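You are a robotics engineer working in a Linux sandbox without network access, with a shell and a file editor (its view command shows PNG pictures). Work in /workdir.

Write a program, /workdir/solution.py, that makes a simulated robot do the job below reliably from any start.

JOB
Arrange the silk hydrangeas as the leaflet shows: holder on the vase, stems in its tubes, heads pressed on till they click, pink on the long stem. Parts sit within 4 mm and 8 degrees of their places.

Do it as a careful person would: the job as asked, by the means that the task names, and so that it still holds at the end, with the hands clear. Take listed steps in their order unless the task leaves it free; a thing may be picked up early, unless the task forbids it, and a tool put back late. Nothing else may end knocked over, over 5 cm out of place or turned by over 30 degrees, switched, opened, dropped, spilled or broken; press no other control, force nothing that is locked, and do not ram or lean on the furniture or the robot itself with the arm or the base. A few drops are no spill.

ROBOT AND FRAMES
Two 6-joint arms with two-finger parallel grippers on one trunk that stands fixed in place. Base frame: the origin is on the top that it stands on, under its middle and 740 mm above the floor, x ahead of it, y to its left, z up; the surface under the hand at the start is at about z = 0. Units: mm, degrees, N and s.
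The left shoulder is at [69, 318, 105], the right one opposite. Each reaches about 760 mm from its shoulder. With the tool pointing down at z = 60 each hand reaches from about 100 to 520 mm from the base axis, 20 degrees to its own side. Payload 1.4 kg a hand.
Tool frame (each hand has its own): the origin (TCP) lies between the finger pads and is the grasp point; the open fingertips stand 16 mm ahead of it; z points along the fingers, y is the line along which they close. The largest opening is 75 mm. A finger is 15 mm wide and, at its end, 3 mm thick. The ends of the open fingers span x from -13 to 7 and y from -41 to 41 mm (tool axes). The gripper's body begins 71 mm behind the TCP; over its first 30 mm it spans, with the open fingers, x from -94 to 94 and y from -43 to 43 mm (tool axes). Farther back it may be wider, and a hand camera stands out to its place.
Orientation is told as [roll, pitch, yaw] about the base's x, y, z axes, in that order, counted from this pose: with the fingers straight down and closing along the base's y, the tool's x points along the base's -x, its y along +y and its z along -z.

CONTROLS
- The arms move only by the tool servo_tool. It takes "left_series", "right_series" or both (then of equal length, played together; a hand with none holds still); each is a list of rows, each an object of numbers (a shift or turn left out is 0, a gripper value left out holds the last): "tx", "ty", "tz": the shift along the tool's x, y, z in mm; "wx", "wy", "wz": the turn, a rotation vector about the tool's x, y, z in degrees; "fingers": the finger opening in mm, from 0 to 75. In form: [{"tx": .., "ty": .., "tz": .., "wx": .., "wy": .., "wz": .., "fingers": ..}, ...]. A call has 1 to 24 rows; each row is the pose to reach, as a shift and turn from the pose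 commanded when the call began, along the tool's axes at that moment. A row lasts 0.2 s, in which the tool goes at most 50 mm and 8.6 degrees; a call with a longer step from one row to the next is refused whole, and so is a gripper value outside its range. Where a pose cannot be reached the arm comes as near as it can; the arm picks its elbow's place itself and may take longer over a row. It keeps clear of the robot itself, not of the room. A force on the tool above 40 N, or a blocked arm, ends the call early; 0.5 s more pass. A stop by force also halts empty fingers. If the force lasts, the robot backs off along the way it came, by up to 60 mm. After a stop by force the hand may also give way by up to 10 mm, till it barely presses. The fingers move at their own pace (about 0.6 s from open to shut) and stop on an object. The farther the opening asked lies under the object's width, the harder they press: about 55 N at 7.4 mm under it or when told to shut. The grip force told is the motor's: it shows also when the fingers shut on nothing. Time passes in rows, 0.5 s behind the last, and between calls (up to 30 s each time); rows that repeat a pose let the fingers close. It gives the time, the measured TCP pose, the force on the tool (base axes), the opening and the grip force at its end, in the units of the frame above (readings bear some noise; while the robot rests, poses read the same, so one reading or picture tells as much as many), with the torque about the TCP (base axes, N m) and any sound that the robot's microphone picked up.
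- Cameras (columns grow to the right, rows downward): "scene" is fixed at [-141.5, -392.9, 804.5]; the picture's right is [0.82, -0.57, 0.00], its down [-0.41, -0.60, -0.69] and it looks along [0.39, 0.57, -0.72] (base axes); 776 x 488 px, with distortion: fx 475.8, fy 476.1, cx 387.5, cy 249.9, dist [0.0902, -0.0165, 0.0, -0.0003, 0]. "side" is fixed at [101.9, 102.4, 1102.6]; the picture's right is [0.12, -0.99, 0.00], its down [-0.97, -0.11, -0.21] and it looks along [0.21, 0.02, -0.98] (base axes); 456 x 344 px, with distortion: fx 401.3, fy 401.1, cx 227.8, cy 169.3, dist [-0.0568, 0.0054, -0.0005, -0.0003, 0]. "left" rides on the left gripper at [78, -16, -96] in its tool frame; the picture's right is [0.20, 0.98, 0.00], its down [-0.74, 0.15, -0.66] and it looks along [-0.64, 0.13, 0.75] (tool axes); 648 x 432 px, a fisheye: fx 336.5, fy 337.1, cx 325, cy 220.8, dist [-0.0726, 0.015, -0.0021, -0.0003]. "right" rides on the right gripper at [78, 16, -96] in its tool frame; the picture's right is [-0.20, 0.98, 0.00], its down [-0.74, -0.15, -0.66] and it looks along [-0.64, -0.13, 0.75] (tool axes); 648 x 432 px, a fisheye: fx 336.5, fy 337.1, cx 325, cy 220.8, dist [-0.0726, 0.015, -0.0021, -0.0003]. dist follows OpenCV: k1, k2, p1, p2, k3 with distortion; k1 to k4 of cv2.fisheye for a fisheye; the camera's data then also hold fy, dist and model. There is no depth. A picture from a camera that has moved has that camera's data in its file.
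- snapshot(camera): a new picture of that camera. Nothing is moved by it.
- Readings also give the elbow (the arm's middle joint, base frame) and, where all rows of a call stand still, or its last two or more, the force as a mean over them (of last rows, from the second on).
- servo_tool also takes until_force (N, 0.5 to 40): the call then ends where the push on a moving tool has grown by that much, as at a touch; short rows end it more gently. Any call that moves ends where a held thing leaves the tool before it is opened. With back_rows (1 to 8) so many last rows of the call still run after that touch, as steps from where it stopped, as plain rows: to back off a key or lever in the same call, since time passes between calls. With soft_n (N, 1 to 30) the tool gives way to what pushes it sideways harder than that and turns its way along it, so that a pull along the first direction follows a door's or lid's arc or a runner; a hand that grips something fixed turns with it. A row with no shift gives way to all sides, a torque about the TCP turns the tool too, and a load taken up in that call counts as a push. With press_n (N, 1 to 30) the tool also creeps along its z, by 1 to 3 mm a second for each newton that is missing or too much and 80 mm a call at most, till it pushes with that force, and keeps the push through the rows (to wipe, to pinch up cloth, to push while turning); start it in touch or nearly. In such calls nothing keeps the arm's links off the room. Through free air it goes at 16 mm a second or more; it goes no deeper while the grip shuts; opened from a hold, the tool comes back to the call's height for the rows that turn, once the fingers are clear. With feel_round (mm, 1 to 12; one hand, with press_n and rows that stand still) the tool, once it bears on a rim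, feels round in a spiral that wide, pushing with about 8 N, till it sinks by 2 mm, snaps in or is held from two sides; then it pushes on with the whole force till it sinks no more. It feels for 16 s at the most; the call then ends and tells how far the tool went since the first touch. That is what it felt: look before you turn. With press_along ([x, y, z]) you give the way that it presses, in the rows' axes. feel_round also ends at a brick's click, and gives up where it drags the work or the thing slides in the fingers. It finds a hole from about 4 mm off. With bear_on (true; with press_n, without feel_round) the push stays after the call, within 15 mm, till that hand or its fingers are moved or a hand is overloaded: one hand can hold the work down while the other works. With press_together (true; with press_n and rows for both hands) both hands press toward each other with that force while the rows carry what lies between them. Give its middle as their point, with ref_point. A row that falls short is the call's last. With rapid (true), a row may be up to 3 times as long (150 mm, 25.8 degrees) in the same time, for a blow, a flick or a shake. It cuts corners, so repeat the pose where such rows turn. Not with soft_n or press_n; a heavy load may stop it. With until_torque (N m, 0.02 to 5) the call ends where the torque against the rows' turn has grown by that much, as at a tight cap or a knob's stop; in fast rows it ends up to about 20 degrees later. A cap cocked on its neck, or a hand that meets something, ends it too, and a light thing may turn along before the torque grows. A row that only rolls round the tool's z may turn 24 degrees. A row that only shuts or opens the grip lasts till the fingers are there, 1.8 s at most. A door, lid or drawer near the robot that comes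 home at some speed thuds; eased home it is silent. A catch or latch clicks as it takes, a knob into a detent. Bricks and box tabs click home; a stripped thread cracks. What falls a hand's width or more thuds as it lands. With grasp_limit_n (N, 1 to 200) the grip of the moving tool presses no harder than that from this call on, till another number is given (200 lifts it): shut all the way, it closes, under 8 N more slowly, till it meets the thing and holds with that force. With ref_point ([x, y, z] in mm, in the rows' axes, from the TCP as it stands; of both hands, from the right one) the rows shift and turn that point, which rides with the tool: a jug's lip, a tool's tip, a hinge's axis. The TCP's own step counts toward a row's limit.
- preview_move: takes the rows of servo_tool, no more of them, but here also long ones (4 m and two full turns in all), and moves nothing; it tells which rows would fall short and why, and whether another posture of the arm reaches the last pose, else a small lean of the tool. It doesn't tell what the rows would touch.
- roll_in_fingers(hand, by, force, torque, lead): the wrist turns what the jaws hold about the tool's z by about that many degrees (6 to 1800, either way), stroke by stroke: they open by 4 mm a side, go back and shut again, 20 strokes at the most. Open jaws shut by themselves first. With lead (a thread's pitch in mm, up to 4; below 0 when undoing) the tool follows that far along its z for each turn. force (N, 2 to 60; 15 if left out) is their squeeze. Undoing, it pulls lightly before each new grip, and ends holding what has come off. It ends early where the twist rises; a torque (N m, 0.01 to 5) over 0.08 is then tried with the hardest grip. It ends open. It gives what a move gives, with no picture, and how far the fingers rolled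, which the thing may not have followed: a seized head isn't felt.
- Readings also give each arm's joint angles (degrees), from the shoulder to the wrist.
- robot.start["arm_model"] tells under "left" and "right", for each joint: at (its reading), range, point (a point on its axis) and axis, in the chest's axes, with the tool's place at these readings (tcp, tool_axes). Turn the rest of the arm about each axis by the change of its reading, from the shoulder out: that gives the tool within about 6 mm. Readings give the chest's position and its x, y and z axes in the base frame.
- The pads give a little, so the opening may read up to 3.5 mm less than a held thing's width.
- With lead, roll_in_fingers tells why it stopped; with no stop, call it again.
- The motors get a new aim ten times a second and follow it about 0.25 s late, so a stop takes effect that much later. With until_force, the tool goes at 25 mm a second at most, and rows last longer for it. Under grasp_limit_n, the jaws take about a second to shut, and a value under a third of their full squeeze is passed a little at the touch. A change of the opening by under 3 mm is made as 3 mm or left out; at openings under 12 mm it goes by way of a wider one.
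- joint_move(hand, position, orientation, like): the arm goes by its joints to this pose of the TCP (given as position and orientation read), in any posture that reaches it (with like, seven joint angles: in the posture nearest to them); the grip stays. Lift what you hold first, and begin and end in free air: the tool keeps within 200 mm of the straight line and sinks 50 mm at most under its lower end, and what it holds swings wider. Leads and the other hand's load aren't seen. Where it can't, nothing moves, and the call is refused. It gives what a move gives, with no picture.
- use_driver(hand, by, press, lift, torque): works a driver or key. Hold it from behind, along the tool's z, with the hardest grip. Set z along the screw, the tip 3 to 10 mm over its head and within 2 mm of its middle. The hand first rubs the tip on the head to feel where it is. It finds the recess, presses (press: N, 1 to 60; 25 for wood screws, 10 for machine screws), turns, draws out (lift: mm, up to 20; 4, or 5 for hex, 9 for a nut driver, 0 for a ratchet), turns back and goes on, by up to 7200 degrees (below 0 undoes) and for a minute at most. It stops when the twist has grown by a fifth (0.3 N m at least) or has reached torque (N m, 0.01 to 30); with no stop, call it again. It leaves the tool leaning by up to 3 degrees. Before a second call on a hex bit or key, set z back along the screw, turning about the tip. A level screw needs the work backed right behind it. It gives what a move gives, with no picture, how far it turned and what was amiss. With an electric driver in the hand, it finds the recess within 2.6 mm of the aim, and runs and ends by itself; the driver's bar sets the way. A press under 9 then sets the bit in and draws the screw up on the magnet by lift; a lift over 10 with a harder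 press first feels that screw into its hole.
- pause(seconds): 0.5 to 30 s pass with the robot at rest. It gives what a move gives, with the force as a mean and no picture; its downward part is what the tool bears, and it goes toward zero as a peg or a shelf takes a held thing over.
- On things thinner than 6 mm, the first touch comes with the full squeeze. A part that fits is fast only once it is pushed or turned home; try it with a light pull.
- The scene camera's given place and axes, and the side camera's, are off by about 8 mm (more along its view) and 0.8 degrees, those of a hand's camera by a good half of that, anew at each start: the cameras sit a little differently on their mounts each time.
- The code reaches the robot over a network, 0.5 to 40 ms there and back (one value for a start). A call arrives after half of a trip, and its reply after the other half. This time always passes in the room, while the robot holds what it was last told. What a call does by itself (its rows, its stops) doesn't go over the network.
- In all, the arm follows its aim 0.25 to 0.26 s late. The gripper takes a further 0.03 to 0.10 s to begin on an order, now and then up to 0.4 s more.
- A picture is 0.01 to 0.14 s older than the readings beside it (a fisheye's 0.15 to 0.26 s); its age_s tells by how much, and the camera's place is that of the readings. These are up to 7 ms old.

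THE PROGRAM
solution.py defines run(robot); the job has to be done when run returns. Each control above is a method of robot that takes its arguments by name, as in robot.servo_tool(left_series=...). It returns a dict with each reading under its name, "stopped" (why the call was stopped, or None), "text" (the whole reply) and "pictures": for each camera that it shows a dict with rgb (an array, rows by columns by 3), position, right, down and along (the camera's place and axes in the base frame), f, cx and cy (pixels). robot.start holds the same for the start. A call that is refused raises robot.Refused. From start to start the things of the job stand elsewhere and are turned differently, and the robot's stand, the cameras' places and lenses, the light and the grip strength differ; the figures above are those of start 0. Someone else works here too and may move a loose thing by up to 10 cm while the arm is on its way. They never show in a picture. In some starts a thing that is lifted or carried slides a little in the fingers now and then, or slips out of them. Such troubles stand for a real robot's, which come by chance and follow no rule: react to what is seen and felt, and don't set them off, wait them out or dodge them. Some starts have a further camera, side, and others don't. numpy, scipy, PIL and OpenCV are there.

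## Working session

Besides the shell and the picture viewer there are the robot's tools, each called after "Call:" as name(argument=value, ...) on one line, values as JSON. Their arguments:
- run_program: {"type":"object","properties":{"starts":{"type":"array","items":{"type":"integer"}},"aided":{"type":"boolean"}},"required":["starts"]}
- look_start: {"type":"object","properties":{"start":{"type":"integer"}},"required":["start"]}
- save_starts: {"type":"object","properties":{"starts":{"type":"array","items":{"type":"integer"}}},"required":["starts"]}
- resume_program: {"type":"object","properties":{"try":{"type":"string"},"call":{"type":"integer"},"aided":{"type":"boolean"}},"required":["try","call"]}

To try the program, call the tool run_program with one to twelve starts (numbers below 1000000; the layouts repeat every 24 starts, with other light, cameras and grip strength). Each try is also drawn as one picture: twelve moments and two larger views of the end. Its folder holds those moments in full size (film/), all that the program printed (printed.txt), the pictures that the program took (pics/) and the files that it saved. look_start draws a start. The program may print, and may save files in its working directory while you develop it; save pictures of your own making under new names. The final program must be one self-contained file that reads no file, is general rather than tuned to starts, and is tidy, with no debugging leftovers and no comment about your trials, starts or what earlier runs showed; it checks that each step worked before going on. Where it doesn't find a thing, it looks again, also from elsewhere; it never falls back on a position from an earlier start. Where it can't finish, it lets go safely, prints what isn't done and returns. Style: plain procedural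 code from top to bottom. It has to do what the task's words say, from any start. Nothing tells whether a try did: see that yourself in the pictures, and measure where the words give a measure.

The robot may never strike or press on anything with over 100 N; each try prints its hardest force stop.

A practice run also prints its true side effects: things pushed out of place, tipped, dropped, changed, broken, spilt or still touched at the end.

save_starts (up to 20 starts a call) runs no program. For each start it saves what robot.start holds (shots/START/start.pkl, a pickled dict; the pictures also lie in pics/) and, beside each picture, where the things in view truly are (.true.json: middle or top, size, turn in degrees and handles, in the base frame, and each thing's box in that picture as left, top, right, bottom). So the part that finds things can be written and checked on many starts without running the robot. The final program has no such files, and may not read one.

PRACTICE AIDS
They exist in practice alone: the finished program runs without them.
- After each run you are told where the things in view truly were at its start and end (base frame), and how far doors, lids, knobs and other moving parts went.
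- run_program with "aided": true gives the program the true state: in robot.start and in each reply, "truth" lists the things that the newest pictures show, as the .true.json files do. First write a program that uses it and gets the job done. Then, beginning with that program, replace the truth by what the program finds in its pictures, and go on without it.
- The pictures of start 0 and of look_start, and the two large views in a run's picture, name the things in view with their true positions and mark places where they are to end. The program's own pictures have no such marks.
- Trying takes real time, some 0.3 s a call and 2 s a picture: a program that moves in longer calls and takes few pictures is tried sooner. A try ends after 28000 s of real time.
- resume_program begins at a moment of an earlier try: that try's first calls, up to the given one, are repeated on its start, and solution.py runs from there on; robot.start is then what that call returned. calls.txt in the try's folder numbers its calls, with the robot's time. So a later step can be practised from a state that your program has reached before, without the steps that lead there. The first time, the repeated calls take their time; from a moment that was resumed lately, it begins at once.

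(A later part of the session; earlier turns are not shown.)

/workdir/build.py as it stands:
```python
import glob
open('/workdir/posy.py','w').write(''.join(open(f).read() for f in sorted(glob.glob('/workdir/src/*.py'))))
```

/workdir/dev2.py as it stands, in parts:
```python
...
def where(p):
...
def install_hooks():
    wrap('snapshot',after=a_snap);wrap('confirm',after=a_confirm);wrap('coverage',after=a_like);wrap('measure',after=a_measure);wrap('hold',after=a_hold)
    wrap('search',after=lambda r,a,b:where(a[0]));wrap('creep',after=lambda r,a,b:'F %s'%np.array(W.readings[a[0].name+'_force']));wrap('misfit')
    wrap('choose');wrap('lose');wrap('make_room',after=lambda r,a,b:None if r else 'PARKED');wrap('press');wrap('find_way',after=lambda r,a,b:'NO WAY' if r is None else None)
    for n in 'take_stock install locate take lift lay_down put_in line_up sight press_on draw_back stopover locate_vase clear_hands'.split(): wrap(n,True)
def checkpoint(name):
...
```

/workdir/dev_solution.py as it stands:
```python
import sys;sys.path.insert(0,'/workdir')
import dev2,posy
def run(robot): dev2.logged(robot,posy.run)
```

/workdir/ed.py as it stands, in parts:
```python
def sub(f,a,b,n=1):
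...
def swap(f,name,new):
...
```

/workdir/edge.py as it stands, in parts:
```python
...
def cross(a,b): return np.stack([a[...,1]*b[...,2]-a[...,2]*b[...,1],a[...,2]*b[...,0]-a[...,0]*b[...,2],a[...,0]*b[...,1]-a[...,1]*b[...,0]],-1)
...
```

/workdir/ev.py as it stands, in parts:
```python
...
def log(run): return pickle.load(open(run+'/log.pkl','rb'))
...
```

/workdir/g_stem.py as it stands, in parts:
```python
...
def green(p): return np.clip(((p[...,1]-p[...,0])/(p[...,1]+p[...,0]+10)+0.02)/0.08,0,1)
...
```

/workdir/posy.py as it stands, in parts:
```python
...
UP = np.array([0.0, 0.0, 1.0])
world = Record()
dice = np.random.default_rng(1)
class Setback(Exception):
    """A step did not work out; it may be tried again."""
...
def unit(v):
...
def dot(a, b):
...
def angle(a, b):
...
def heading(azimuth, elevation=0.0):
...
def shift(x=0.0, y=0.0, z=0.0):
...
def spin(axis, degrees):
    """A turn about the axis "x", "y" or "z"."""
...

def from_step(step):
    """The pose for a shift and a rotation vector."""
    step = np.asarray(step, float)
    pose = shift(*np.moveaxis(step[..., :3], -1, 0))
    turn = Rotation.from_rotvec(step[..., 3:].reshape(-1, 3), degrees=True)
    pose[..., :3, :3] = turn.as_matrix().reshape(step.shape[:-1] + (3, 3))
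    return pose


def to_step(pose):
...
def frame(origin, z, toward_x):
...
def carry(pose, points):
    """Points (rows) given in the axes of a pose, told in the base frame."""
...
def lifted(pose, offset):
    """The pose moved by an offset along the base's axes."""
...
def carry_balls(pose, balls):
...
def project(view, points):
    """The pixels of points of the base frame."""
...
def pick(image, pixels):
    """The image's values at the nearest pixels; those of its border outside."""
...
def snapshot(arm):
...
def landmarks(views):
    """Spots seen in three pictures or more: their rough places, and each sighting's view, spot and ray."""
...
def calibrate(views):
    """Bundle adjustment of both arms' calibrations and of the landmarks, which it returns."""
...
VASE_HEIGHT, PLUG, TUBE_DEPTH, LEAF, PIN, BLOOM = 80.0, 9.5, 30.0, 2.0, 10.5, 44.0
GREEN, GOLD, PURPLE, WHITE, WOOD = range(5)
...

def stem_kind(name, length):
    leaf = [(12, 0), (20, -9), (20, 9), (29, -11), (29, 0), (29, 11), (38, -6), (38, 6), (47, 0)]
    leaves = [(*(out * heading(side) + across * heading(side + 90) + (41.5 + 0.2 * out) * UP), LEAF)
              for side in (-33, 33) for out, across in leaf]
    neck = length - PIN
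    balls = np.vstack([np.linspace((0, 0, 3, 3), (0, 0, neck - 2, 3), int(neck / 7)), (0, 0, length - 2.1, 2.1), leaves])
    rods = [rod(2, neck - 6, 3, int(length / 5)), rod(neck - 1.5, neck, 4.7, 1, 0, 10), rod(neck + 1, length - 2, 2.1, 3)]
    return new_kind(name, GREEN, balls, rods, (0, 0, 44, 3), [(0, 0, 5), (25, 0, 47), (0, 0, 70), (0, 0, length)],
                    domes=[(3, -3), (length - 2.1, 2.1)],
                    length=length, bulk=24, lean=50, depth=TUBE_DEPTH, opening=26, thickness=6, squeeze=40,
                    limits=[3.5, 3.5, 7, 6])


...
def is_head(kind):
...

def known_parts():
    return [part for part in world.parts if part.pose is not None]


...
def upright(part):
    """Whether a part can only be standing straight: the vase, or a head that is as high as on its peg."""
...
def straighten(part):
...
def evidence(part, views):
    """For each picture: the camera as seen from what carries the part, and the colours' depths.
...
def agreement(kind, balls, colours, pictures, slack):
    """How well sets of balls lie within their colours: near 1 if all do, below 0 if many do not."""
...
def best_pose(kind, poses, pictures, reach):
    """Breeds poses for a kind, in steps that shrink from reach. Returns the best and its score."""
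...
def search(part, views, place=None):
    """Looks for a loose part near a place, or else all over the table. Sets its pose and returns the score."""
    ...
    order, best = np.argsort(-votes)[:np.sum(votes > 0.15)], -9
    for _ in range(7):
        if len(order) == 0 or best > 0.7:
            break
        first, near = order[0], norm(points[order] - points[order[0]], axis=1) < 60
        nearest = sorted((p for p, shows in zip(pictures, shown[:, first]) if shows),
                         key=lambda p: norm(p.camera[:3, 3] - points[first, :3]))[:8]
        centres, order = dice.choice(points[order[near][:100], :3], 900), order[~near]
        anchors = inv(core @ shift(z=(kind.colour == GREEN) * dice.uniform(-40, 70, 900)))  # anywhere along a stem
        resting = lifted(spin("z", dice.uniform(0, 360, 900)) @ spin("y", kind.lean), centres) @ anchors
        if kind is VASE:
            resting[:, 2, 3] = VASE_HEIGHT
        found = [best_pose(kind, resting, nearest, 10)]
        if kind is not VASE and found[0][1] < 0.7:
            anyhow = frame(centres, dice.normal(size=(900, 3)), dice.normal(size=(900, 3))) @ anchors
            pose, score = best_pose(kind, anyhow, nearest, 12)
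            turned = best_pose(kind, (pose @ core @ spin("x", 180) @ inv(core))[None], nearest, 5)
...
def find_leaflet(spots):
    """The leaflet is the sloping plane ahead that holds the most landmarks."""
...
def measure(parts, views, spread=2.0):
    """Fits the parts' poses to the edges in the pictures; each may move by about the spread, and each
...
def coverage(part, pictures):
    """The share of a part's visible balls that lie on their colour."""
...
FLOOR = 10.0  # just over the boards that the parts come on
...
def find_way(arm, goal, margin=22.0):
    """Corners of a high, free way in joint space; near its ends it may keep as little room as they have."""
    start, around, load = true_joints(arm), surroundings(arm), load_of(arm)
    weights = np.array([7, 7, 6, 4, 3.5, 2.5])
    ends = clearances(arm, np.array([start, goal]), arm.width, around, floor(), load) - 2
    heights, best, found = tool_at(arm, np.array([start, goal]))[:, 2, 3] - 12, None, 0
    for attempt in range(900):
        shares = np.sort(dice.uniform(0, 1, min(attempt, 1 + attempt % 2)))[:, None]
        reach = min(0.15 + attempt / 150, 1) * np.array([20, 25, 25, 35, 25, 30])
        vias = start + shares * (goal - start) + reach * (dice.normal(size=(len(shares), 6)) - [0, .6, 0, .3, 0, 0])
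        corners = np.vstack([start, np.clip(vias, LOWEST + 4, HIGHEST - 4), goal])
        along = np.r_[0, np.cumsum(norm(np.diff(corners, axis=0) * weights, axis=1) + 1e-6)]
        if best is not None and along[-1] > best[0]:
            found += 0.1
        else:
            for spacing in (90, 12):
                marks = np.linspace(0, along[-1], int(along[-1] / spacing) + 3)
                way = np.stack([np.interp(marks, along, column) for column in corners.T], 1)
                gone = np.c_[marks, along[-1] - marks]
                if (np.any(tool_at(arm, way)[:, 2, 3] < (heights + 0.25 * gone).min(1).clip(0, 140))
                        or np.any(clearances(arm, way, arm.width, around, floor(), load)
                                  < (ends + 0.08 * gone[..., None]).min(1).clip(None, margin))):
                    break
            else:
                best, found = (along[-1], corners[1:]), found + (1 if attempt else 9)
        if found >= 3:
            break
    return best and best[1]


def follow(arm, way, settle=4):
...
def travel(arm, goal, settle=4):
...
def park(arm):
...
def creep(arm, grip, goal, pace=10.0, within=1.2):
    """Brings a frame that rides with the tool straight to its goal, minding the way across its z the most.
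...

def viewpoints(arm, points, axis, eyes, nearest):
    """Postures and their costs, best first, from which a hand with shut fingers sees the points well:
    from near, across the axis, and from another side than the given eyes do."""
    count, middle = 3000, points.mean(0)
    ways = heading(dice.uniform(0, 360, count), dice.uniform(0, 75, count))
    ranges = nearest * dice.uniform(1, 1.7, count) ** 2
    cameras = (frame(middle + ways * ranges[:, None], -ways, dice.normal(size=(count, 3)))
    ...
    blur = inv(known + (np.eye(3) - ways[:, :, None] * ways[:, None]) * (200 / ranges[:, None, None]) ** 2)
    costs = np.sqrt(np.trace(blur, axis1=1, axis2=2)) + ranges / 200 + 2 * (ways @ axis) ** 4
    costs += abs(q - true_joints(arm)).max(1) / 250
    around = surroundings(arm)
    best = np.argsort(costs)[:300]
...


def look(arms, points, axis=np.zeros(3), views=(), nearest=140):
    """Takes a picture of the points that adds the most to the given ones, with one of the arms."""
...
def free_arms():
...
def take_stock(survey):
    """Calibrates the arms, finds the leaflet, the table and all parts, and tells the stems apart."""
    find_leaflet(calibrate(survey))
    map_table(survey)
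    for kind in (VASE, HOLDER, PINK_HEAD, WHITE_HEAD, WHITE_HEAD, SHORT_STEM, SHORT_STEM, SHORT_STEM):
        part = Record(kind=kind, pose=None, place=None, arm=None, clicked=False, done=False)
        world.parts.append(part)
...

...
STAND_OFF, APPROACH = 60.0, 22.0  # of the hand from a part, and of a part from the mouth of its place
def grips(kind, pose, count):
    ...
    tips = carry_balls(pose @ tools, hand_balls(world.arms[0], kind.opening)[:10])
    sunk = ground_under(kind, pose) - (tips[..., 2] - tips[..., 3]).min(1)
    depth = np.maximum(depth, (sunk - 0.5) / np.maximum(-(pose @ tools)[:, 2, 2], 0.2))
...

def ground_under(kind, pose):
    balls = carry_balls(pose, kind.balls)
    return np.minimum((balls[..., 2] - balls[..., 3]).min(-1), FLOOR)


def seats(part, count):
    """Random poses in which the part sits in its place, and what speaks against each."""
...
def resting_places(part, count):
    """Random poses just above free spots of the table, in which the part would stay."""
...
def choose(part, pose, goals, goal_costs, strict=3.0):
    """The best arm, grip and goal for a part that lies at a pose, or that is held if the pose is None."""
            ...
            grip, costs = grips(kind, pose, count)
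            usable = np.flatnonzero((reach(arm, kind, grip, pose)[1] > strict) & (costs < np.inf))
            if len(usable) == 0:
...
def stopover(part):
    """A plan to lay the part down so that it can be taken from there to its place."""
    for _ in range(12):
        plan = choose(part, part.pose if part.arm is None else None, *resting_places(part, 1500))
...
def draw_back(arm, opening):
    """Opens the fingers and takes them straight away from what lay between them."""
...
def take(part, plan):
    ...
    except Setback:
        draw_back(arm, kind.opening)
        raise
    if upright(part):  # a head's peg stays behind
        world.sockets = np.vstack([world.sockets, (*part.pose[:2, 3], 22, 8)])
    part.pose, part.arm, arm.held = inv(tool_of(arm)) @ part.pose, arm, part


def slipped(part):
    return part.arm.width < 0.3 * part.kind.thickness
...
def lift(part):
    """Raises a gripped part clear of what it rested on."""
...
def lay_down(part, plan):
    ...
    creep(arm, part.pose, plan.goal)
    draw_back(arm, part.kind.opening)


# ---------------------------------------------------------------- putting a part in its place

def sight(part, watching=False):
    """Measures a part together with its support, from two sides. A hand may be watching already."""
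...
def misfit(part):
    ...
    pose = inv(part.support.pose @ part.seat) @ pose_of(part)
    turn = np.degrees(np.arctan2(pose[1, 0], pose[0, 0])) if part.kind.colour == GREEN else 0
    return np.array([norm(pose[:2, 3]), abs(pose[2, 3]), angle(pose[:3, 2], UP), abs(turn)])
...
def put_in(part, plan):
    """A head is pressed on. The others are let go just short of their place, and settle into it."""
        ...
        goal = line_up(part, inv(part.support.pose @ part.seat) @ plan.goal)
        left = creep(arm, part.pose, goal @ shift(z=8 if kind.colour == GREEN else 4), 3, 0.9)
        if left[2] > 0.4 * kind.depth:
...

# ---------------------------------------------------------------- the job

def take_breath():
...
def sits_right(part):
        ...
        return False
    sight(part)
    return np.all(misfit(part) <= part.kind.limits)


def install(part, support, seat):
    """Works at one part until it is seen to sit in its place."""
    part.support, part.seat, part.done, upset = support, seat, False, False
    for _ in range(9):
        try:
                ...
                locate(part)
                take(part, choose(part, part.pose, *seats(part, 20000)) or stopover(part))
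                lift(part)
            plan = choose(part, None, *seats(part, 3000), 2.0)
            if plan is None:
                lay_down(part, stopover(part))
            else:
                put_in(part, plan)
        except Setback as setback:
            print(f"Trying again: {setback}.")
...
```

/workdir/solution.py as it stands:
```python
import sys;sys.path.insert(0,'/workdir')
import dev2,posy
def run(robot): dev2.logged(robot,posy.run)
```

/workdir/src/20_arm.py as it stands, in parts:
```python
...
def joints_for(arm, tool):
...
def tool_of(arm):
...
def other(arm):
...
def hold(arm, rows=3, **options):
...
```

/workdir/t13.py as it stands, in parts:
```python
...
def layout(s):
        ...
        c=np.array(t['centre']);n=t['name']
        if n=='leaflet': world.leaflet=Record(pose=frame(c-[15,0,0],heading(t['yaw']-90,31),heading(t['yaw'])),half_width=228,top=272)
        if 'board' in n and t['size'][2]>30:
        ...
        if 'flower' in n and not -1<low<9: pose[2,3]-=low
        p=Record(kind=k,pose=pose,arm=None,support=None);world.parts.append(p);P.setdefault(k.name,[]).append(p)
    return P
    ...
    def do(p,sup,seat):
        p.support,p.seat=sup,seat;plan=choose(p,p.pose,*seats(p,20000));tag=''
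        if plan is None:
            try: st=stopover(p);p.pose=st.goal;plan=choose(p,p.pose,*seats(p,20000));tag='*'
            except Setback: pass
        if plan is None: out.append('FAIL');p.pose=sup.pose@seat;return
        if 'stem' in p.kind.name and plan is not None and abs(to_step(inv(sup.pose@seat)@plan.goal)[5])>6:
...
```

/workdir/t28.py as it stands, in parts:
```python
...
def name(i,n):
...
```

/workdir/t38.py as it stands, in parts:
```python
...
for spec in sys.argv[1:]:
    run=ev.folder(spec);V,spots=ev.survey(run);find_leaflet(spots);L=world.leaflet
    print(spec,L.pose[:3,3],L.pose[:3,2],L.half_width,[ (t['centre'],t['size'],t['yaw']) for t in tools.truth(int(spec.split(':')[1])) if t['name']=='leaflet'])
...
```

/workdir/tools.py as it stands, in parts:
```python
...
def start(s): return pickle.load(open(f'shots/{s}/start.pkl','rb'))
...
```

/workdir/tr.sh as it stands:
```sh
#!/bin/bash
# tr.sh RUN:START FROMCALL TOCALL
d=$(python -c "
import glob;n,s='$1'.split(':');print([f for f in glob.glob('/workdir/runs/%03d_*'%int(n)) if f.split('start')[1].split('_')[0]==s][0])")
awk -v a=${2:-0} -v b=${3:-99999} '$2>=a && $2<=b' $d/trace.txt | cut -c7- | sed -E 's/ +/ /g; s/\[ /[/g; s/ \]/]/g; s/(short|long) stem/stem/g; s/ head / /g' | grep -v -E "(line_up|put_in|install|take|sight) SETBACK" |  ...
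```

```bash
cd /workdir; grep -v "^$" runs/022_start15/printed.txt | head -20; ./tr.sh 22:15 735 790 220
```

```text
Trying again: the fingers missed the short stem.
Trying again: the white head has clicked but is not seen to sit right.
The posy is finished.
calls 872 pics 172 real 2002 robot 1762 cpu 152 mem 526
 735 push [349.3 -141.1 217.6] [-0.1 -0.7 4.8]
 736 push [350.3 -141. 217.3] [-0.8 -1.7 5.6]
 737 push [350.7 -140.3 216.5] [-0.3 -1.3 6.1]
 737 !! None | heard: snap
 738 push [352.4 -140.5 217.9] [-1.1 -0.7 -1.6]
 738 press right [16.2 -1.6 40.3] [0.1 0.2 -1.] 
 738 draw_back right 75
 739 hold right width 75.1
 743 creep right 15 3 -> [0.3 0.7 -1. 0.2 -1.4 0.8] F [0.1 0.9 -2.4] 
 745 misfit <white 3> -> [4.1 1.6 4.1 0.] 
 745 sight <white 3>
 749 hold right width 0.0
 752 confirm <white 3> [v748l v752r] 4 -> True (fit 0.59 cov 0.92) => [354.2 -122.1 174.1] az -109 tilt 17.6 moved [-1.3 -0.1 -1.4 -0.2 -1.3 -0.] 
 752 confirm <stem 6> [v748l v752r] 4 -> True (fit 0.76 cov 0.94) => [364.7 -90.6 93.2] az -113 tilt 20.0 moved [-0.8 -0.8 -2.6 -0.3 0.2 -1.3] 
 752 measure [<white 3> <stem 6>] [v748l v752r] 1.50 [354.2 -122.1 174.1] az -110 tilt 17.8 moved [-0. -0.1 0. -0.2 -0.6 -0.] fit 0.57 ; [365. -89.5 91.9] az -113 tilt 20.3 moved [-0.6 -0.3 -1.6 -0.2 0.3 0.] fit 0.70 
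 752 misfit <white 3> -> [4.6 1.5 2.6 0.] 
 754 locate_vase
 761 confirm <holder 1> [v757l v761r] 8 -> True (fit 0.76 cov 0.88) => [370.1 -82.8 80.2] az -13 tilt 0.5 moved [0.6 -1.6 0.5 0.4 -0.7 1.6] 
 761 locate <white 3>
 765 confirm <white 3> [v763r v765l] -> True (fit 0.64 cov 0.94) => [351.6 -119.9 176.3] az -112 tilt 18.1 moved [-1.5 3.4 1.7 -0. -0.5 -10.9] 
 765 misfit <white 3> -> [2. 3.2 2.3 0.] 
 765 sight <white 3>
 769 confirm <white 3> [v767r v769l] 4 -> True (fit 0.84 cov 0.96) => [352.3 -119.1 177.5] az -113 tilt 19.2 moved [1. 1. 0.9 0.7 -0.9 -0.] 
 769 confirm <stem 6> [v767r v769l] 4 -> True (fit 0.62 cov 0.96) => [365. -90.4 92.3] az -114 tilt 20.2 moved [0.6 0.5 0.7 0.2 -0.1 8.4] 
 769 measure [<white 3> <stem 6>] [v767r v769l] 1.50 [352.4 -119. 177.6] az -114 tilt 19.6 moved [0.1 0.1 0. 0.2 -0.4 -0.] fit 0.84 ; [365. -90.4 92.3] az -114 tilt 20.1 moved [0.1 -0. 0. 0. -0. -0.] fit 0.62 
 769 misfit <white 3> -> [0.1 3.3 0.6 0.] 
 769 checkpoint 4
 769 install <white 4> <stem 7> .
 771 misfit <white 4> -> [305. 283.7 21.6 0.] 
 771 locate <white 4>
 777 confirm <white 4> [v774r v777r] -> True (fit 0.71 cov 0.93) => [416.9 -422.4 18.2] az -31 tilt 0.0 moved [-2.4 -0.7 1.1 0. 0. -0.] 
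 777 choose <white 4> -> plan(right cost 1.9 grip [29.4 -3.2 31.7 -48.5 -128. 14.]) 
 777 take <white 4> plan(right cost 1.9 grip [29.4 -3.2 31.7 -48.5 -128. 14.])
 781 hold right width 75.1
 782 confirm <white 4> [v774r v777r v782r] 1 -> True (fit 0.71 cov 0.90) (fit 0.69 cov 0.94) => [416.7 -422.3 18.1] az -7 tilt 0.0 moved [-0.2 0.2 -0.2 -0. 0. 0.] 
 789 creep right -> [-0.5 -0.4 -1.4 1.2 -0. -0.9] F [-1.7 1.5 1.1] 
 790 hold right width 54.4
 790 lift <white 4>
```

```bash
cd /workdir; python ev.py 40 e4 22:15@752,769,861,670
```

```text
(no output)
```

View /workdir/tmp/a.png

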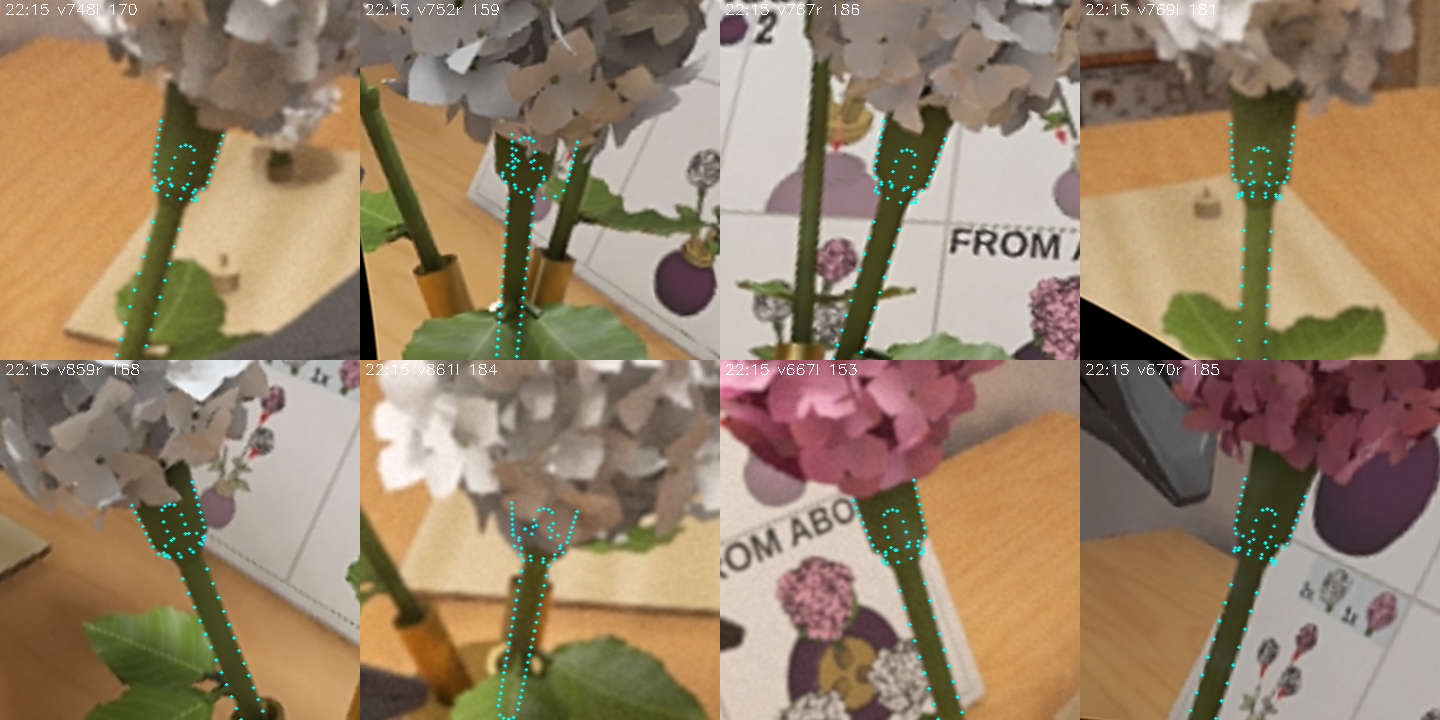

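```bash
cd /workdir; cat ed.py; cat > tmp/e1.py <<'E'
from ed import *
# leaves
sub('45_parts','''def stem_kind(name, length):
    leaf = [(12, 0), (20, -9), (20, 9), (29, -11), (29, 0), (29, 11), (38, -6), (38, 6), (47, 0)]
    leaves = [(*(out * heading(side) + across * heading(side + 90) + (41.5 + 0.2 * out) * UP), LEAF)
              for side in (-33, 33) for out, across in leaf]
    neck = length - PIN
''','''def on_leaves(spots):
    """Points on both leaves of a stem, given along a leaf's rib and across it, away from the other leaf."""
    return np.array([out * heading(rib) + np.sign(rib) * across * heading(rib + 90) + (42.2 + 0.18 * out) * UP
                     for rib in (-35, 30) for out, across in spots])


LEAF_EDGE = on_leaves([(16.5, 11.3), (21, 13.3), (26.5, 13.8), (32.5, 12.6), (36, 10.6), (39.5, 8.4), (43.5, 6.2),
                       (47.5, 3), (50, 0), (47.5, -3), (43.5, -6.2), (39.5, -8.4), (36, -10.6), (32.5, -12.6)])


def stem_kind(name, length):
    leaves = on_leaves([(12, 0), (20, -9), (20, 9), (29, -11), (29, 0), (29, 11), (38, -6), (38, 6), (47, 0)])
    leaves, neck = np.insert(leaves, 3, LEAF, 1), length - PIN
''')
sub('45_parts','opening=26','opening=22')
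sub('45_parts','limits=[3.5, 3.5, 7, 6]','limits=[3.5, 3.5, 7, 4.5]')
sub('45_parts','''def known_parts():''','''def is_stem(kind):
    return kind.colour == GREEN


def known_parts():''')
sub('46_find','(kind.colour == GREEN) * dice','is_stem(kind) * dice')
sub('80_handle','if part.kind.colour == GREEN else 0','if is_stem(part.kind) else 0')
sub('80_handle','8 if kind.colour == GREEN else 4','8 if is_stem(kind) else 4')
sub('80_handle','np.degrees(np.arctan2(pose[1, 0], pose[0, 0]))','turn_of(pose)')
sub('10_geom','''def from_step(''','''def turn_of(pose):
    """The turn about z."""
    return np.degrees(np.arctan2(pose[1, 0], pose[0, 0]))


def from_step(''')
swap('46_find','confirm','''def leaf_turn(pose, expected, pictures):
    """How far a stem has to be turned for the edges of its leaves to lie on the edges of the green."""
    turns = np.arange(-20, 20.1, 0.5)
    edges = carry(pose @ spin("z", turns), LEAF_EDGE)
    belief = -2 * np.log(1 + ((turns + turn_of(inv(expected) @ pose)) / 8) ** 2)
    for picture in pictures:
        scale = norm(edges - picture.camera[:3, 3], axis=-1) / picture.focal[0]
        misses = pick(picture.depths[..., GREEN], project(picture, edges)) * scale
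        hits = np.ma.masked_invalid(1 / (1 + (misses / (1 + scale)) ** 2) / (0.4 + scale) ** 2)
        belief += (hits - hits.mean(0)).filled(0).sum(1) / 1.5
    return np.average(turns, weights=np.exp(belief - belief.max()))


def confirm(part, views, reach=5.0):
    """Whether the pictures show the part about where it is thought to be; if so, it is measured.

    Its outline is fitted both from there and from where its colours lie, and the better fit counts.
    """
    kind, before, pictures, options = part.kind, part.pose, evidence(part, views), []
    for part.pose in [before, best_pose(kind, before[None], pictures, reach)[0]]:
        straighten(part)
        measure([part], views)
        pose = part.pose @ spin("z", leaf_turn(part.pose, before, pictures) if is_stem(kind) else 0)
        score = agreement(kind, carry_balls(pose, kind.balls), kind.colours, pictures, 2.0)
        options.append((part.fit + 0.3 * score, part.fit, pose))
    _, part.fit, part.pose = max(options, key=lambda option: option[0])
    found = coverage(part, pictures) > (0.45 if part.fit > 0.6 else 0.6) and (part.fit > 0.42 or is_head(kind))
    part.pose, part.views = part.pose if found else before, views
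    return found
''')
swap('46_find','find_leaflet','''def find_leaflet(spots, views):
    """The leaflet is the sloping plane ahead that holds the most landmarks. Its pale face is 420 mm wide."""
    spots = spots[(spots[:, 0] > 400) & (spots[:, 0] < 760) & (spots[:, 2] > 15) & (spots[:, 2] < 290)]
    trios = dice.choice(spots, (3000, 3))
    normals = unit(np.cross(trios[:, 1] - trios[:, 0], trios[:, 2] - trios[:, 0]))
    normals *= np.sign(normals[:, 2:])
    inliers = abs(normals @ spots.T - dot(normals, trios[:, 0])[:, None]) < 3
    best = np.argmax(inliers.sum(1) * (angle(normals, heading(180, 34)) < 22))
    spots = spots[inliers[best]]
    normal = np.linalg.eigh(np.cov(spots.T))[1][:, 0]
    normal *= np.sign(normal[2])
    face = frame(spots.mean(0), normal, np.cross(UP, normal))
    face = face @ shift(np.percentile(carry(inv(face), spots)[:, 0], [1, 99]).mean())
    strip, steps = (face @ shift(np.arange(-263, 264)[:, None], np.arange(-100, 60, 8)))[..., :3, 3], 0
    for view in views:
        pixels = project(view, strip)
        blue = np.where(pick(view.clear, pixels), pick(view.rgb[..., 2], pixels), np.nan)
        steps += np.nansum(np.clip(blue[6:] - blue[:-6], -40, 40), 1)
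    world.leaflet = Record(pose=face @ shift(np.argmax(steps[:-420] - steps[420:]) - 50), half_width=213, top=272)
''')
sub('65_look','find_leaflet(calibrate(survey))','find_leaflet(calibrate(survey), survey)')
E
python tmp/e1.py; python build.py; sed -i 's/find_leaflet(spots)/find_leaflet(spots,V)/' t38.py; python t38.py 22:18 22:3 22:8 22:13 22:4 22:5 2>&1 | grep -v -i warn
```

```text
def sub(f,a,b,n=1):
    s=open('/workdir/src/'+f).read();assert a in s,(f,a);open('/workdir/src/'+f,'w').write(s.replace(a,b) if n==0 else s.replace(a,b,n))
def swap(f,name,new):
    "replace a top-level function"
    import re
    s=open('/workdir/src/'+f).read();m=re.search(r'^def %s\(.*?(?=^\S|\Z)'%name,s,re.S|re.M) ;a=m.start()
    m2=re.compile(r'\n\n\n(?=\S|\Z)').search(s,a);b=m2.end() if m2 else len(s)
    open('/workdir/src/'+f,'w').write(s[:a]+(new.strip('\n')+'\n\n\n' if new else '')+s[b:])
Traceback (most recent call last):
  File "/workdir/t38.py", line 5, in <module>
    run=ev.folder(spec);V,spots=ev.survey(run);find_leaflet(spots,V);L=world.leaflet
                                               ~~~~~~~~~~~~^^^^^^^^^
TypeError: find_leaflet() takes 1 positional argument but 2 were givenTraceback (most recent call last):
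  File "/workdir/tmp/e1.py", line 3, in <module>
    sub('45_parts','''def stem_kind(name, length):
    ~~~^^^^^^^^^^^^^^^^^^^^^^^^^^^^^^^^^^^^^^^^^^^
        leaf = [(12, 0), (20, -9), (20, 9), (29, -11), (29, 0), (29, 11), (38, -6), (38, 6), (47, 0)]
        ^^^^^^^^^^^^^^^^^^^^^^^^^^^^^^^^^^^^^^^^^^^^^^^^^^^^^^^^^^^^^^^^^^^^^^^^^^^^^^^^^^^^^^^^^^^^^
    ...<15 lines>...
        leaves, neck = np.insert(leaves, 3, LEAF, 1), length - PIN
        ^^^^^^^^^^^^^^^^^^^^^^^^^^^^^^^^^^^^^^^^^^^^^^^^^^^^^^^^^^
    ''')
    ^^^^
  File "/workdir/ed.py", line 2, in sub
    s=open('/workdir/src/'+f).read();assert a in s,(f,a);open('/workdir/src/'+f,'w').write(s.replace(a,b) if n==0 else s.replace(a,b,n))
      ~~~~^^^^^^^^^^^^^^^^^^^
FileNotFoundError: [Errno 2] No such file or directory: '/workdir/src/45_parts'
```

```bash
cd /workdir; cat > ed.py <<'E'
import re,glob
def path(f): return glob.glob('/workdir/src/'+f+'*')[0]
def sub(f,a,b,n=1):
    s=open(path(f)).read();assert a in s,(f,a);open(path(f),'w').write(s.replace(a,b) if n==0 else s.replace(a,b,n))
def swap(f,name,new):
    "replace a top-level function"
    s=open(path(f)).read();m=re.search(r'^def %s\(.*?(?=^\S|\Z)'%name,s,re.S|re.M) ;a=m.start()
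    m2=re.compile(r'\n\n\n(?=\S|\Z)').search(s,a);b=m2.end() if m2 else len(s)
    open(path(f),'w').write(s[:a]+(new.strip('\n')+'\n\n\n' if new else '')+s[b:])
E
cp -r src tmp/src_before_e1; PYTHONPATH=/workdir python tmp/e1.py && python build.py &&  python t38.py 22:18 22:3 22:8 22:13 22:4 22:5 2>&1 | grep -v -i warn
```

```text
22:18 [ 532.26 -106.73  143.3 ] [-0.86  0.11  0.5 ] 213 [([547.0, -76.0, 133.0], [420.0, 193.0, 265.0], -93.0)]
22:3 [565.46 194.28 127.7 ] [-0.86 -0.05  0.51] 213 [([582.0, 192.0, 133.0], [420.0, 193.0, 265.0], -88.0)]
22:8 [561.92 190.59 125.02] [-0.86 -0.05  0.51] 213 [([591.0, 190.0, 133.0], [420.0, 193.0, 265.0], -87.0)]
22:13 [ 597.56 -100.73  141.07] [-0.86  0.03  0.52] 213 [([612.0, -103.0, 133.0], [420.0, 193.0, 265.0], -92.0)]
22:4 [613.96 -37.39 132.84] [-0.86  0.03  0.52] 213 [([623.0, -37.0, 133.0], [420.0, 193.0, 265.0], -92.0)]
22:5 [595.65  16.   135.52] [-0.86 -0.04  0.51] 213 [([621.0, 2.0, 133.0], [420.0, 193.0, 265.0], -88.0)]
```

View /workdir/tmp/a.png

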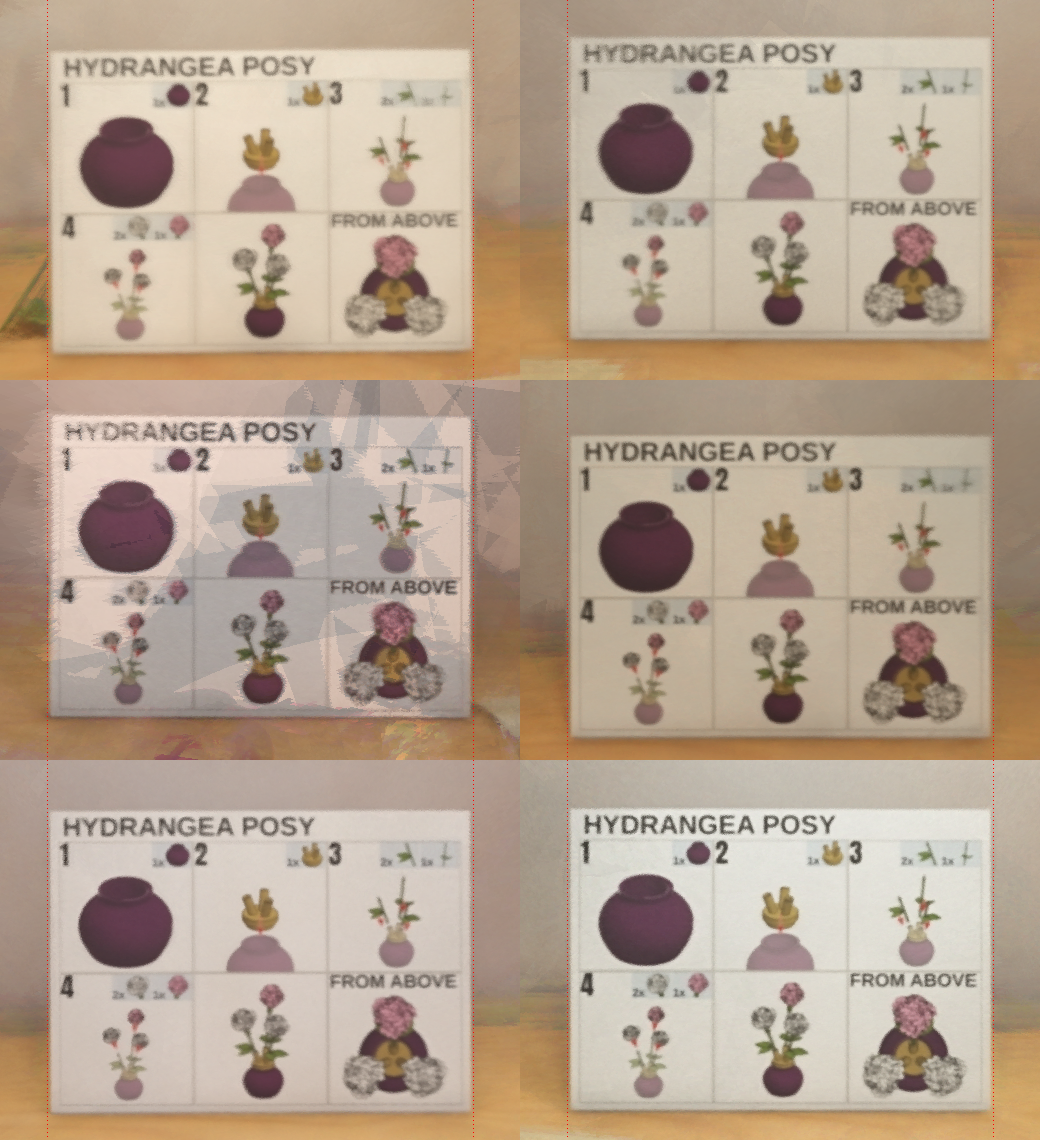

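```bash
cd /workdir; cat > tmp/e2.py <<'E'
from ed import *
swap('70','ground_under','''def ground_under(kind, pose):
    """The height of what a part rests on, or of a board if it is higher up."""
    balls = carry_balls(pose, kind.balls)
    return np.minimum((balls[..., 2] - balls[..., 3]).min(-1), FLOOR + 5)
''')
sub('70','''            usable = np.flatnonzero(''','''            for failed in (plan for plan in part.tried if plan.arm is arm):
                costs += 1.5 * np.exp(-(norm(to_step(inv(failed.grip) @ grip), axis=1) / 25) ** 2)
            usable = np.flatnonzero(''')
swap('70','stopover','''def stopover(part, dearest=np.inf):
    """A plan to lay the part down so that it can be taken from there to its place, or None."""
    best = None
    for attempt in range(12):
        plan = choose(part, part.pose if part.arm is None else None, *resting_places(part, 1500))
        onward = plan and choose(part, plan.goal, *seats(part, 8000))
        if onward and max(plan.cost, onward.cost) < dearest:
            best, dearest = plan, max(plan.cost, onward.cost)
        if best is not None and dearest < 4 + attempt:
            break
    return best


def plan_for(part):
    """How to take a loose part: straight to its place, unless that is cramped and a stopover is easier."""
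    plan = choose(part, part.pose, *seats(part, 20000))
    if plan is None or plan.cost > 5:
        plan = stopover(part, np.inf if plan is None else plan.cost - 1) or plan
    if plan is None:
        raise Setback(f"no grip brings the {part.kind.name} to its place")
    return plan
''')
swap('80','take','''def shut_on(part, arm, tool):
    """Shuts the fingers at a pose; a little higher if they catch on the edge of a board."""
    kind = part.kind
    for rise in (0, 2, 4):
        if norm(creep(arm, np.eye(4), lifted(tool, rise * UP))[:3]) > 3.5:
            break
        hold(arm, 3, fingers=0, grasp_limit_n=kind.squeeze)
        if arm.width < 0.45 * kind.thickness:
            break
        if arm.width < 1.2 * kind.thickness + 2:
            return
        hold(arm, 2, fingers=kind.opening)
    raise Setback(f"the fingers missed the {kind.name}")


def take(part, plan):
    """Shuts the fingers on a part, after looking once more that it is still there."""
    arm, kind = plan.arm, part.kind
    part.tried.append(plan)
    park(other(arm))
    travel(arm, joints_for(arm, part.pose @ inv(plan.grip) @ shift(z=-STAND_OFF)))
    hold(arm, 2, fingers=kind.opening)
    view = snapshot(arm)
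    if coverage(part, evidence(part, [view])) < 0.4 or not confirm(part, part.views + [view], 1):
        raise Setback(f"the {kind.name} has moved")
    try:
        shut_on(part, arm, part.pose @ inv(plan.grip))
    except Setback:
        draw_back(arm, kind.opening)
        raise
    if upright(part):  # a head's peg stays behind
        world.sockets = np.vstack([world.sockets, (*part.pose[:2, 3], 22, 8)])
    part.pose, part.arm, arm.held = inv(tool_of(arm)) @ part.pose, arm, part
''')
sub('80','''    draw_back(arm, part.kind.opening)


# ---''','''    draw_back(arm, part.kind.opening)
    part.tried = []


# ---''')
sub('80','''            raise
    draw_back(arm, kind.opening)


''','''            raise
    draw_back(arm, kind.opening)
    part.tried = []
    if part.clicked:
        part.pose = goal @ spin("z", turn_of(inv(goal) @ part.pose))


''')
sub('65','clicked=False, done=False','tried=[], clicked=False, done=False')
sub('90','''    sight(part)
''','''    sight(part)
    if is_stem(part.kind):  # its turn shows best from above
        view = look(free_arms(), carry(part.pose, LEAF_EDGE[::4]), 1.4 * part.pose[:3, :2], part.views)
        part.pose = part.pose @ spin("z", leaf_turn(part.pose, part.pose, evidence(part, part.views + [view])))
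''')
sub('90','''                take(part, choose(part, part.pose, *seats(part, 20000)) or stopover(part))
                lift(part)
            plan = choose(part, None, *seats(part, 3000), 2.0)
            if plan is None:
                lay_down(part, stopover(part))
            else:
                put_in(part, plan)
''','''                take(part, plan_for(part))
                lift(part)
            deliver(part)
''')
sub('80','''# ---------------------------------------------------------------- the job
''','''# ---------------------------------------------------------------- the job
''') if 0 else None
sub('90','''def install(''','''def deliver(part):
    """Brings a held part to its place, or else to a spot where it can be taken with a better grip."""
    plan = choose(part, None, *seats(part, 3000), 2.0)
    if plan is not None:
        return put_in(part, plan)
    plan = stopover(part)
    if plan is None:
        raise Setback(f"there is no spot to lay the {part.kind.name} down")
    lay_down(part, plan)


def install(''')
sub('90','range(9)','range(12)')
sub('65','''def viewpoints(arm, points, axis, eyes, nearest):
    """Postures and their costs, best first, from which a hand with shut fingers sees the points well:
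    from near, across the axis, and from another side than the given eyes do."""''','''def viewpoints(arm, points, axes, eyes, nearest):
    """Postures and their costs, best first, from which a hand with shut fingers sees the points well:
    from near, across the axes (columns), and from another side than the given eyes do."""''')
sub('65','2 * (ways @ axis) ** 4','2 * ((ways @ axes.reshape(3, -1)) ** 4).sum(1)')
swap('65','look','''def look(arms, points, axes=np.zeros(3), views=(), nearest=140):
    """Takes a picture of the points that adds the most to the given ones, with one of the arms."""
    eyes = [view.camera[:3, 3] for view in views]
    for farther in (1, 1.2, 1.4):
        options = [option for arm in arms for option in viewpoints(arm, points, axes, eyes, nearest * farther)[:3]]
        for _, arm, q in sorted(options, key=lambda option: option[0]):
            if arm.width > 2:
                hold(arm, 1, fingers=0)
            way = find_way(arm, q)
            if way is not None:
                follow(arm, way)
                return snapshot(arm)
        for arm in arms:
            park(arm)
    raise Setback("no hand gets a clear view")
''')
sub('50','''    heights, best, found =''','''    if ends[1].min() < -8:
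        return None
    heights, best, found =''')
E
PYTHONPATH=/workdir python tmp/e2.py && python build.py; python - <<'E'
s=open('/workdir/t13.py').read()
s=s.replace("half_width=228","half_width=213").replace("arm=None,support=None","arm=None,support=None,tried=[]")
a=s.index("        p.support,p.seat=sup,seat;plan");b=s.index("        if plan is None: out.append('FAIL')")
s=s[:a]+'''        p.support,p.seat=sup,seat;tag='';plan=None
        for _ in range(3):
            try: plan=plan_for(p)
            except Setback: tag+='x';continue
            if norm(plan.goal[:3,3]-(sup.pose@seat)[:3,3])<5: break
            p.pose=plan.goal;tag+='*%s%.1f>'%(plan.arm.name[0],plan.cost);plan=None
'''+s[b:]
open('/workdir/t13.py','w').write(s)
E
(python t13.py 0 1 2 3 4 5 6 7 8 9 10 11 > tmp/p1.txt 2>&1 &  python t13.py 12 13 14 15 16 17 18 19 20 21 22 23 > tmp/p2.txt 2>&1; wait); cat tmp/p1.txt tmp/p2.txt | sed -E 's/ f[0-9]+,[-0-9]+ t[0-9]+//g; s/\/ *-?[0-9]+//g'
```

```text
0 [410. 173.] l 1.3 | l 2.0 | l 3.1 | l 3.5 | l 2.8 | l 1.8 | l 1.8 7s
1 [403. -61.] l 1.4 | l 1.6 | r 2.1 | *r2.5>l 1.9 | r 3.1 | r 1.9 | r 1.6 27s
2 [331. 190.] l 1.3 | l 1.7 | l 3.3 | l 3.0 | l 2.7 | r 1.7 | l 1.9 6s
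3 [303. 194.] l 1.4 | l 4.3 | *l3.7>l 2.1 | *l1.9>l 4.8 | l 2.7 | r 1.6 | l 2.2 15s
4 [346. -70.] r 1.5 | l 2.6 | r 2.6 | *r2.0>l 3.0 | r 2.5 | r 1.9 | r 1.7 20s
5 [372. -55.] l 1.2 | l 1.6 | *l4.1>l 3.6 | l 2.0 | r 2.8 | r 1.9 | r 1.7 19s
6 [313. 177.] l 1.4 | l 1.7 | l 4.4 | l 4.7 | l 2.8 | l 2.3 | r 1.7 7s
7 [352. 211.] l 1.3 | l 1.9 | l 1.8 | l 2.4 | l 2.7 | r 1.7 | l 2.0 9s
8 [395. 185.] l 1.3 | l 1.7 | T-55>-0r 1.8 | l 7.1 | l 2.9 | l 1.8 | l 2.6 13s
9 [370. 207.] l 1.3 | T133>37r 7.8 | l 3.6 | l 2.3 | l 2.8 | l 1.9 | l 1.8 10s
10 [383. 196.] l 1.3 | l 1.6 | *l2.1>l 4.9 | l 2.9 | l 2.8 | l 1.7 | r 1.7 12s
11 [390. 172.] l 1.3 | l 3.3 | l 1.9 | T76>-0l 1.8 | l 2.8 | l 1.9 | l 1.8 9s
12 [351. 186.] l 1.4 | l 3.7 | l 3.8 | l 3.6 | l 2.7 | l 1.9 | l 1.9 6s
13 [376. -93.] r 1.3 | l 1.8 | l 4.4 | l 6.3 | r 2.7 | r 1.7 | r 1.9 15s
14 [349. 178.] l 1.3 | *l2.8>l 1.8 | r 3.8 | l 4.5 | l 2.8 | l 1.9 | l 1.8 11s
15 [376. -86.] l 1.4 | l 2.1 | r 1.6 | l 1.9 | r 2.6 | r 1.9 | r 1.7 12s
16 [331. 212.] l 1.4 | l 1.6 | l 2.5 | *l1.9>l 4.5 | l 2.8 | r 1.7 | l 1.9 8s
17 [367. 179.] l 1.3 | l 2.1 | l 3.0 | *r4.8>r 2.3 | l 2.7 | l 1.9 | l 1.8 28s
18 [327. -50.] r 1.5 | l 1.8 | r 2.2 | T-83>-0r 1.9 | r 2.8 | l 1.9 | r 1.7 29s
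19 [340. -54.] l 1.3 | l 1.7 | l 2.6 | T-51>0l 1.8 | r 2.6 | r 1.7 | r 2.0 14s
20 [371. 172.] l 1.3 | l 1.8 | l 3.1 | *l2.2>l 2.0 | l 2.7 | l 1.9 | l 1.8 10s
21 [365. -76.] l 1.3 | l 1.6 | l 3.1 | r 3.3 | r 2.6 | r 1.6 | r 2.0 21s
22 [380. 207.] l 1.4 | l 2.4 | l 2.6 | l 2.7 | l 2.8 | l 1.8 | l 1.9 9s
23 [ 374. -122.] r 1.5 | l 1.6 | l 2.0 | r 1.9 | r 2.8 | r 1.7 | r 1.9 12s
```

```bash
cd /workdir; grep -h -c preview runs/02[34]*/calls.txt; grep -h -E "preview|joint_move" runs/02[34]*/calls.txt | head -5; head -5 runs/024_start1/calls.txt; ls runs/024_start1; du -sh runs; df -h /workdir | tail -1; grep -rl preview_move runs/*/solution.py 2>/dev/null | head
```

```text
810
810
0
7 13.5 s preview_move
8 13.5 s preview_move
9 13.5 s preview_move
10 13.6 s preview_move
11 13.6 s preview_move
1 1.9 s servo_tool
2 3.1 s servo_tool
3 4.8 s servo_tool
4 6.5 s servo_tool
5 7.6 s servo_tool
calls.txt
film
film.png
pics
printed.txt
solution.py
2.7G	runs
/dev/vda        252G  4.5G   77G   6% /
runs/004_start9/solution.py
runs/023_start0/solution.py
runs/023_start1/solution.py
```

```bash
cd /workdir; sed -i "s/for n in 'take_stock install locate take lift lay_down put_in line_up sight press_on draw_back stopover locate_vase clear_hands'/for n in 'take_stock install locate take lift lay_down put_in line_up sight press_on draw_back stopover plan_for locate_vase clear_hands'/" dev2.py
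sed -i "s/    wrap('choose');wrap('lose')/    wrap('choose',after=lambda r,a,b:None if sys._getframe(2).f_code.co_name=='stopover' else '');wrap('reset_command');wrap('lose')/" dev2.py
cp dev_solution.py solution.py
```

```text
(no output)
```

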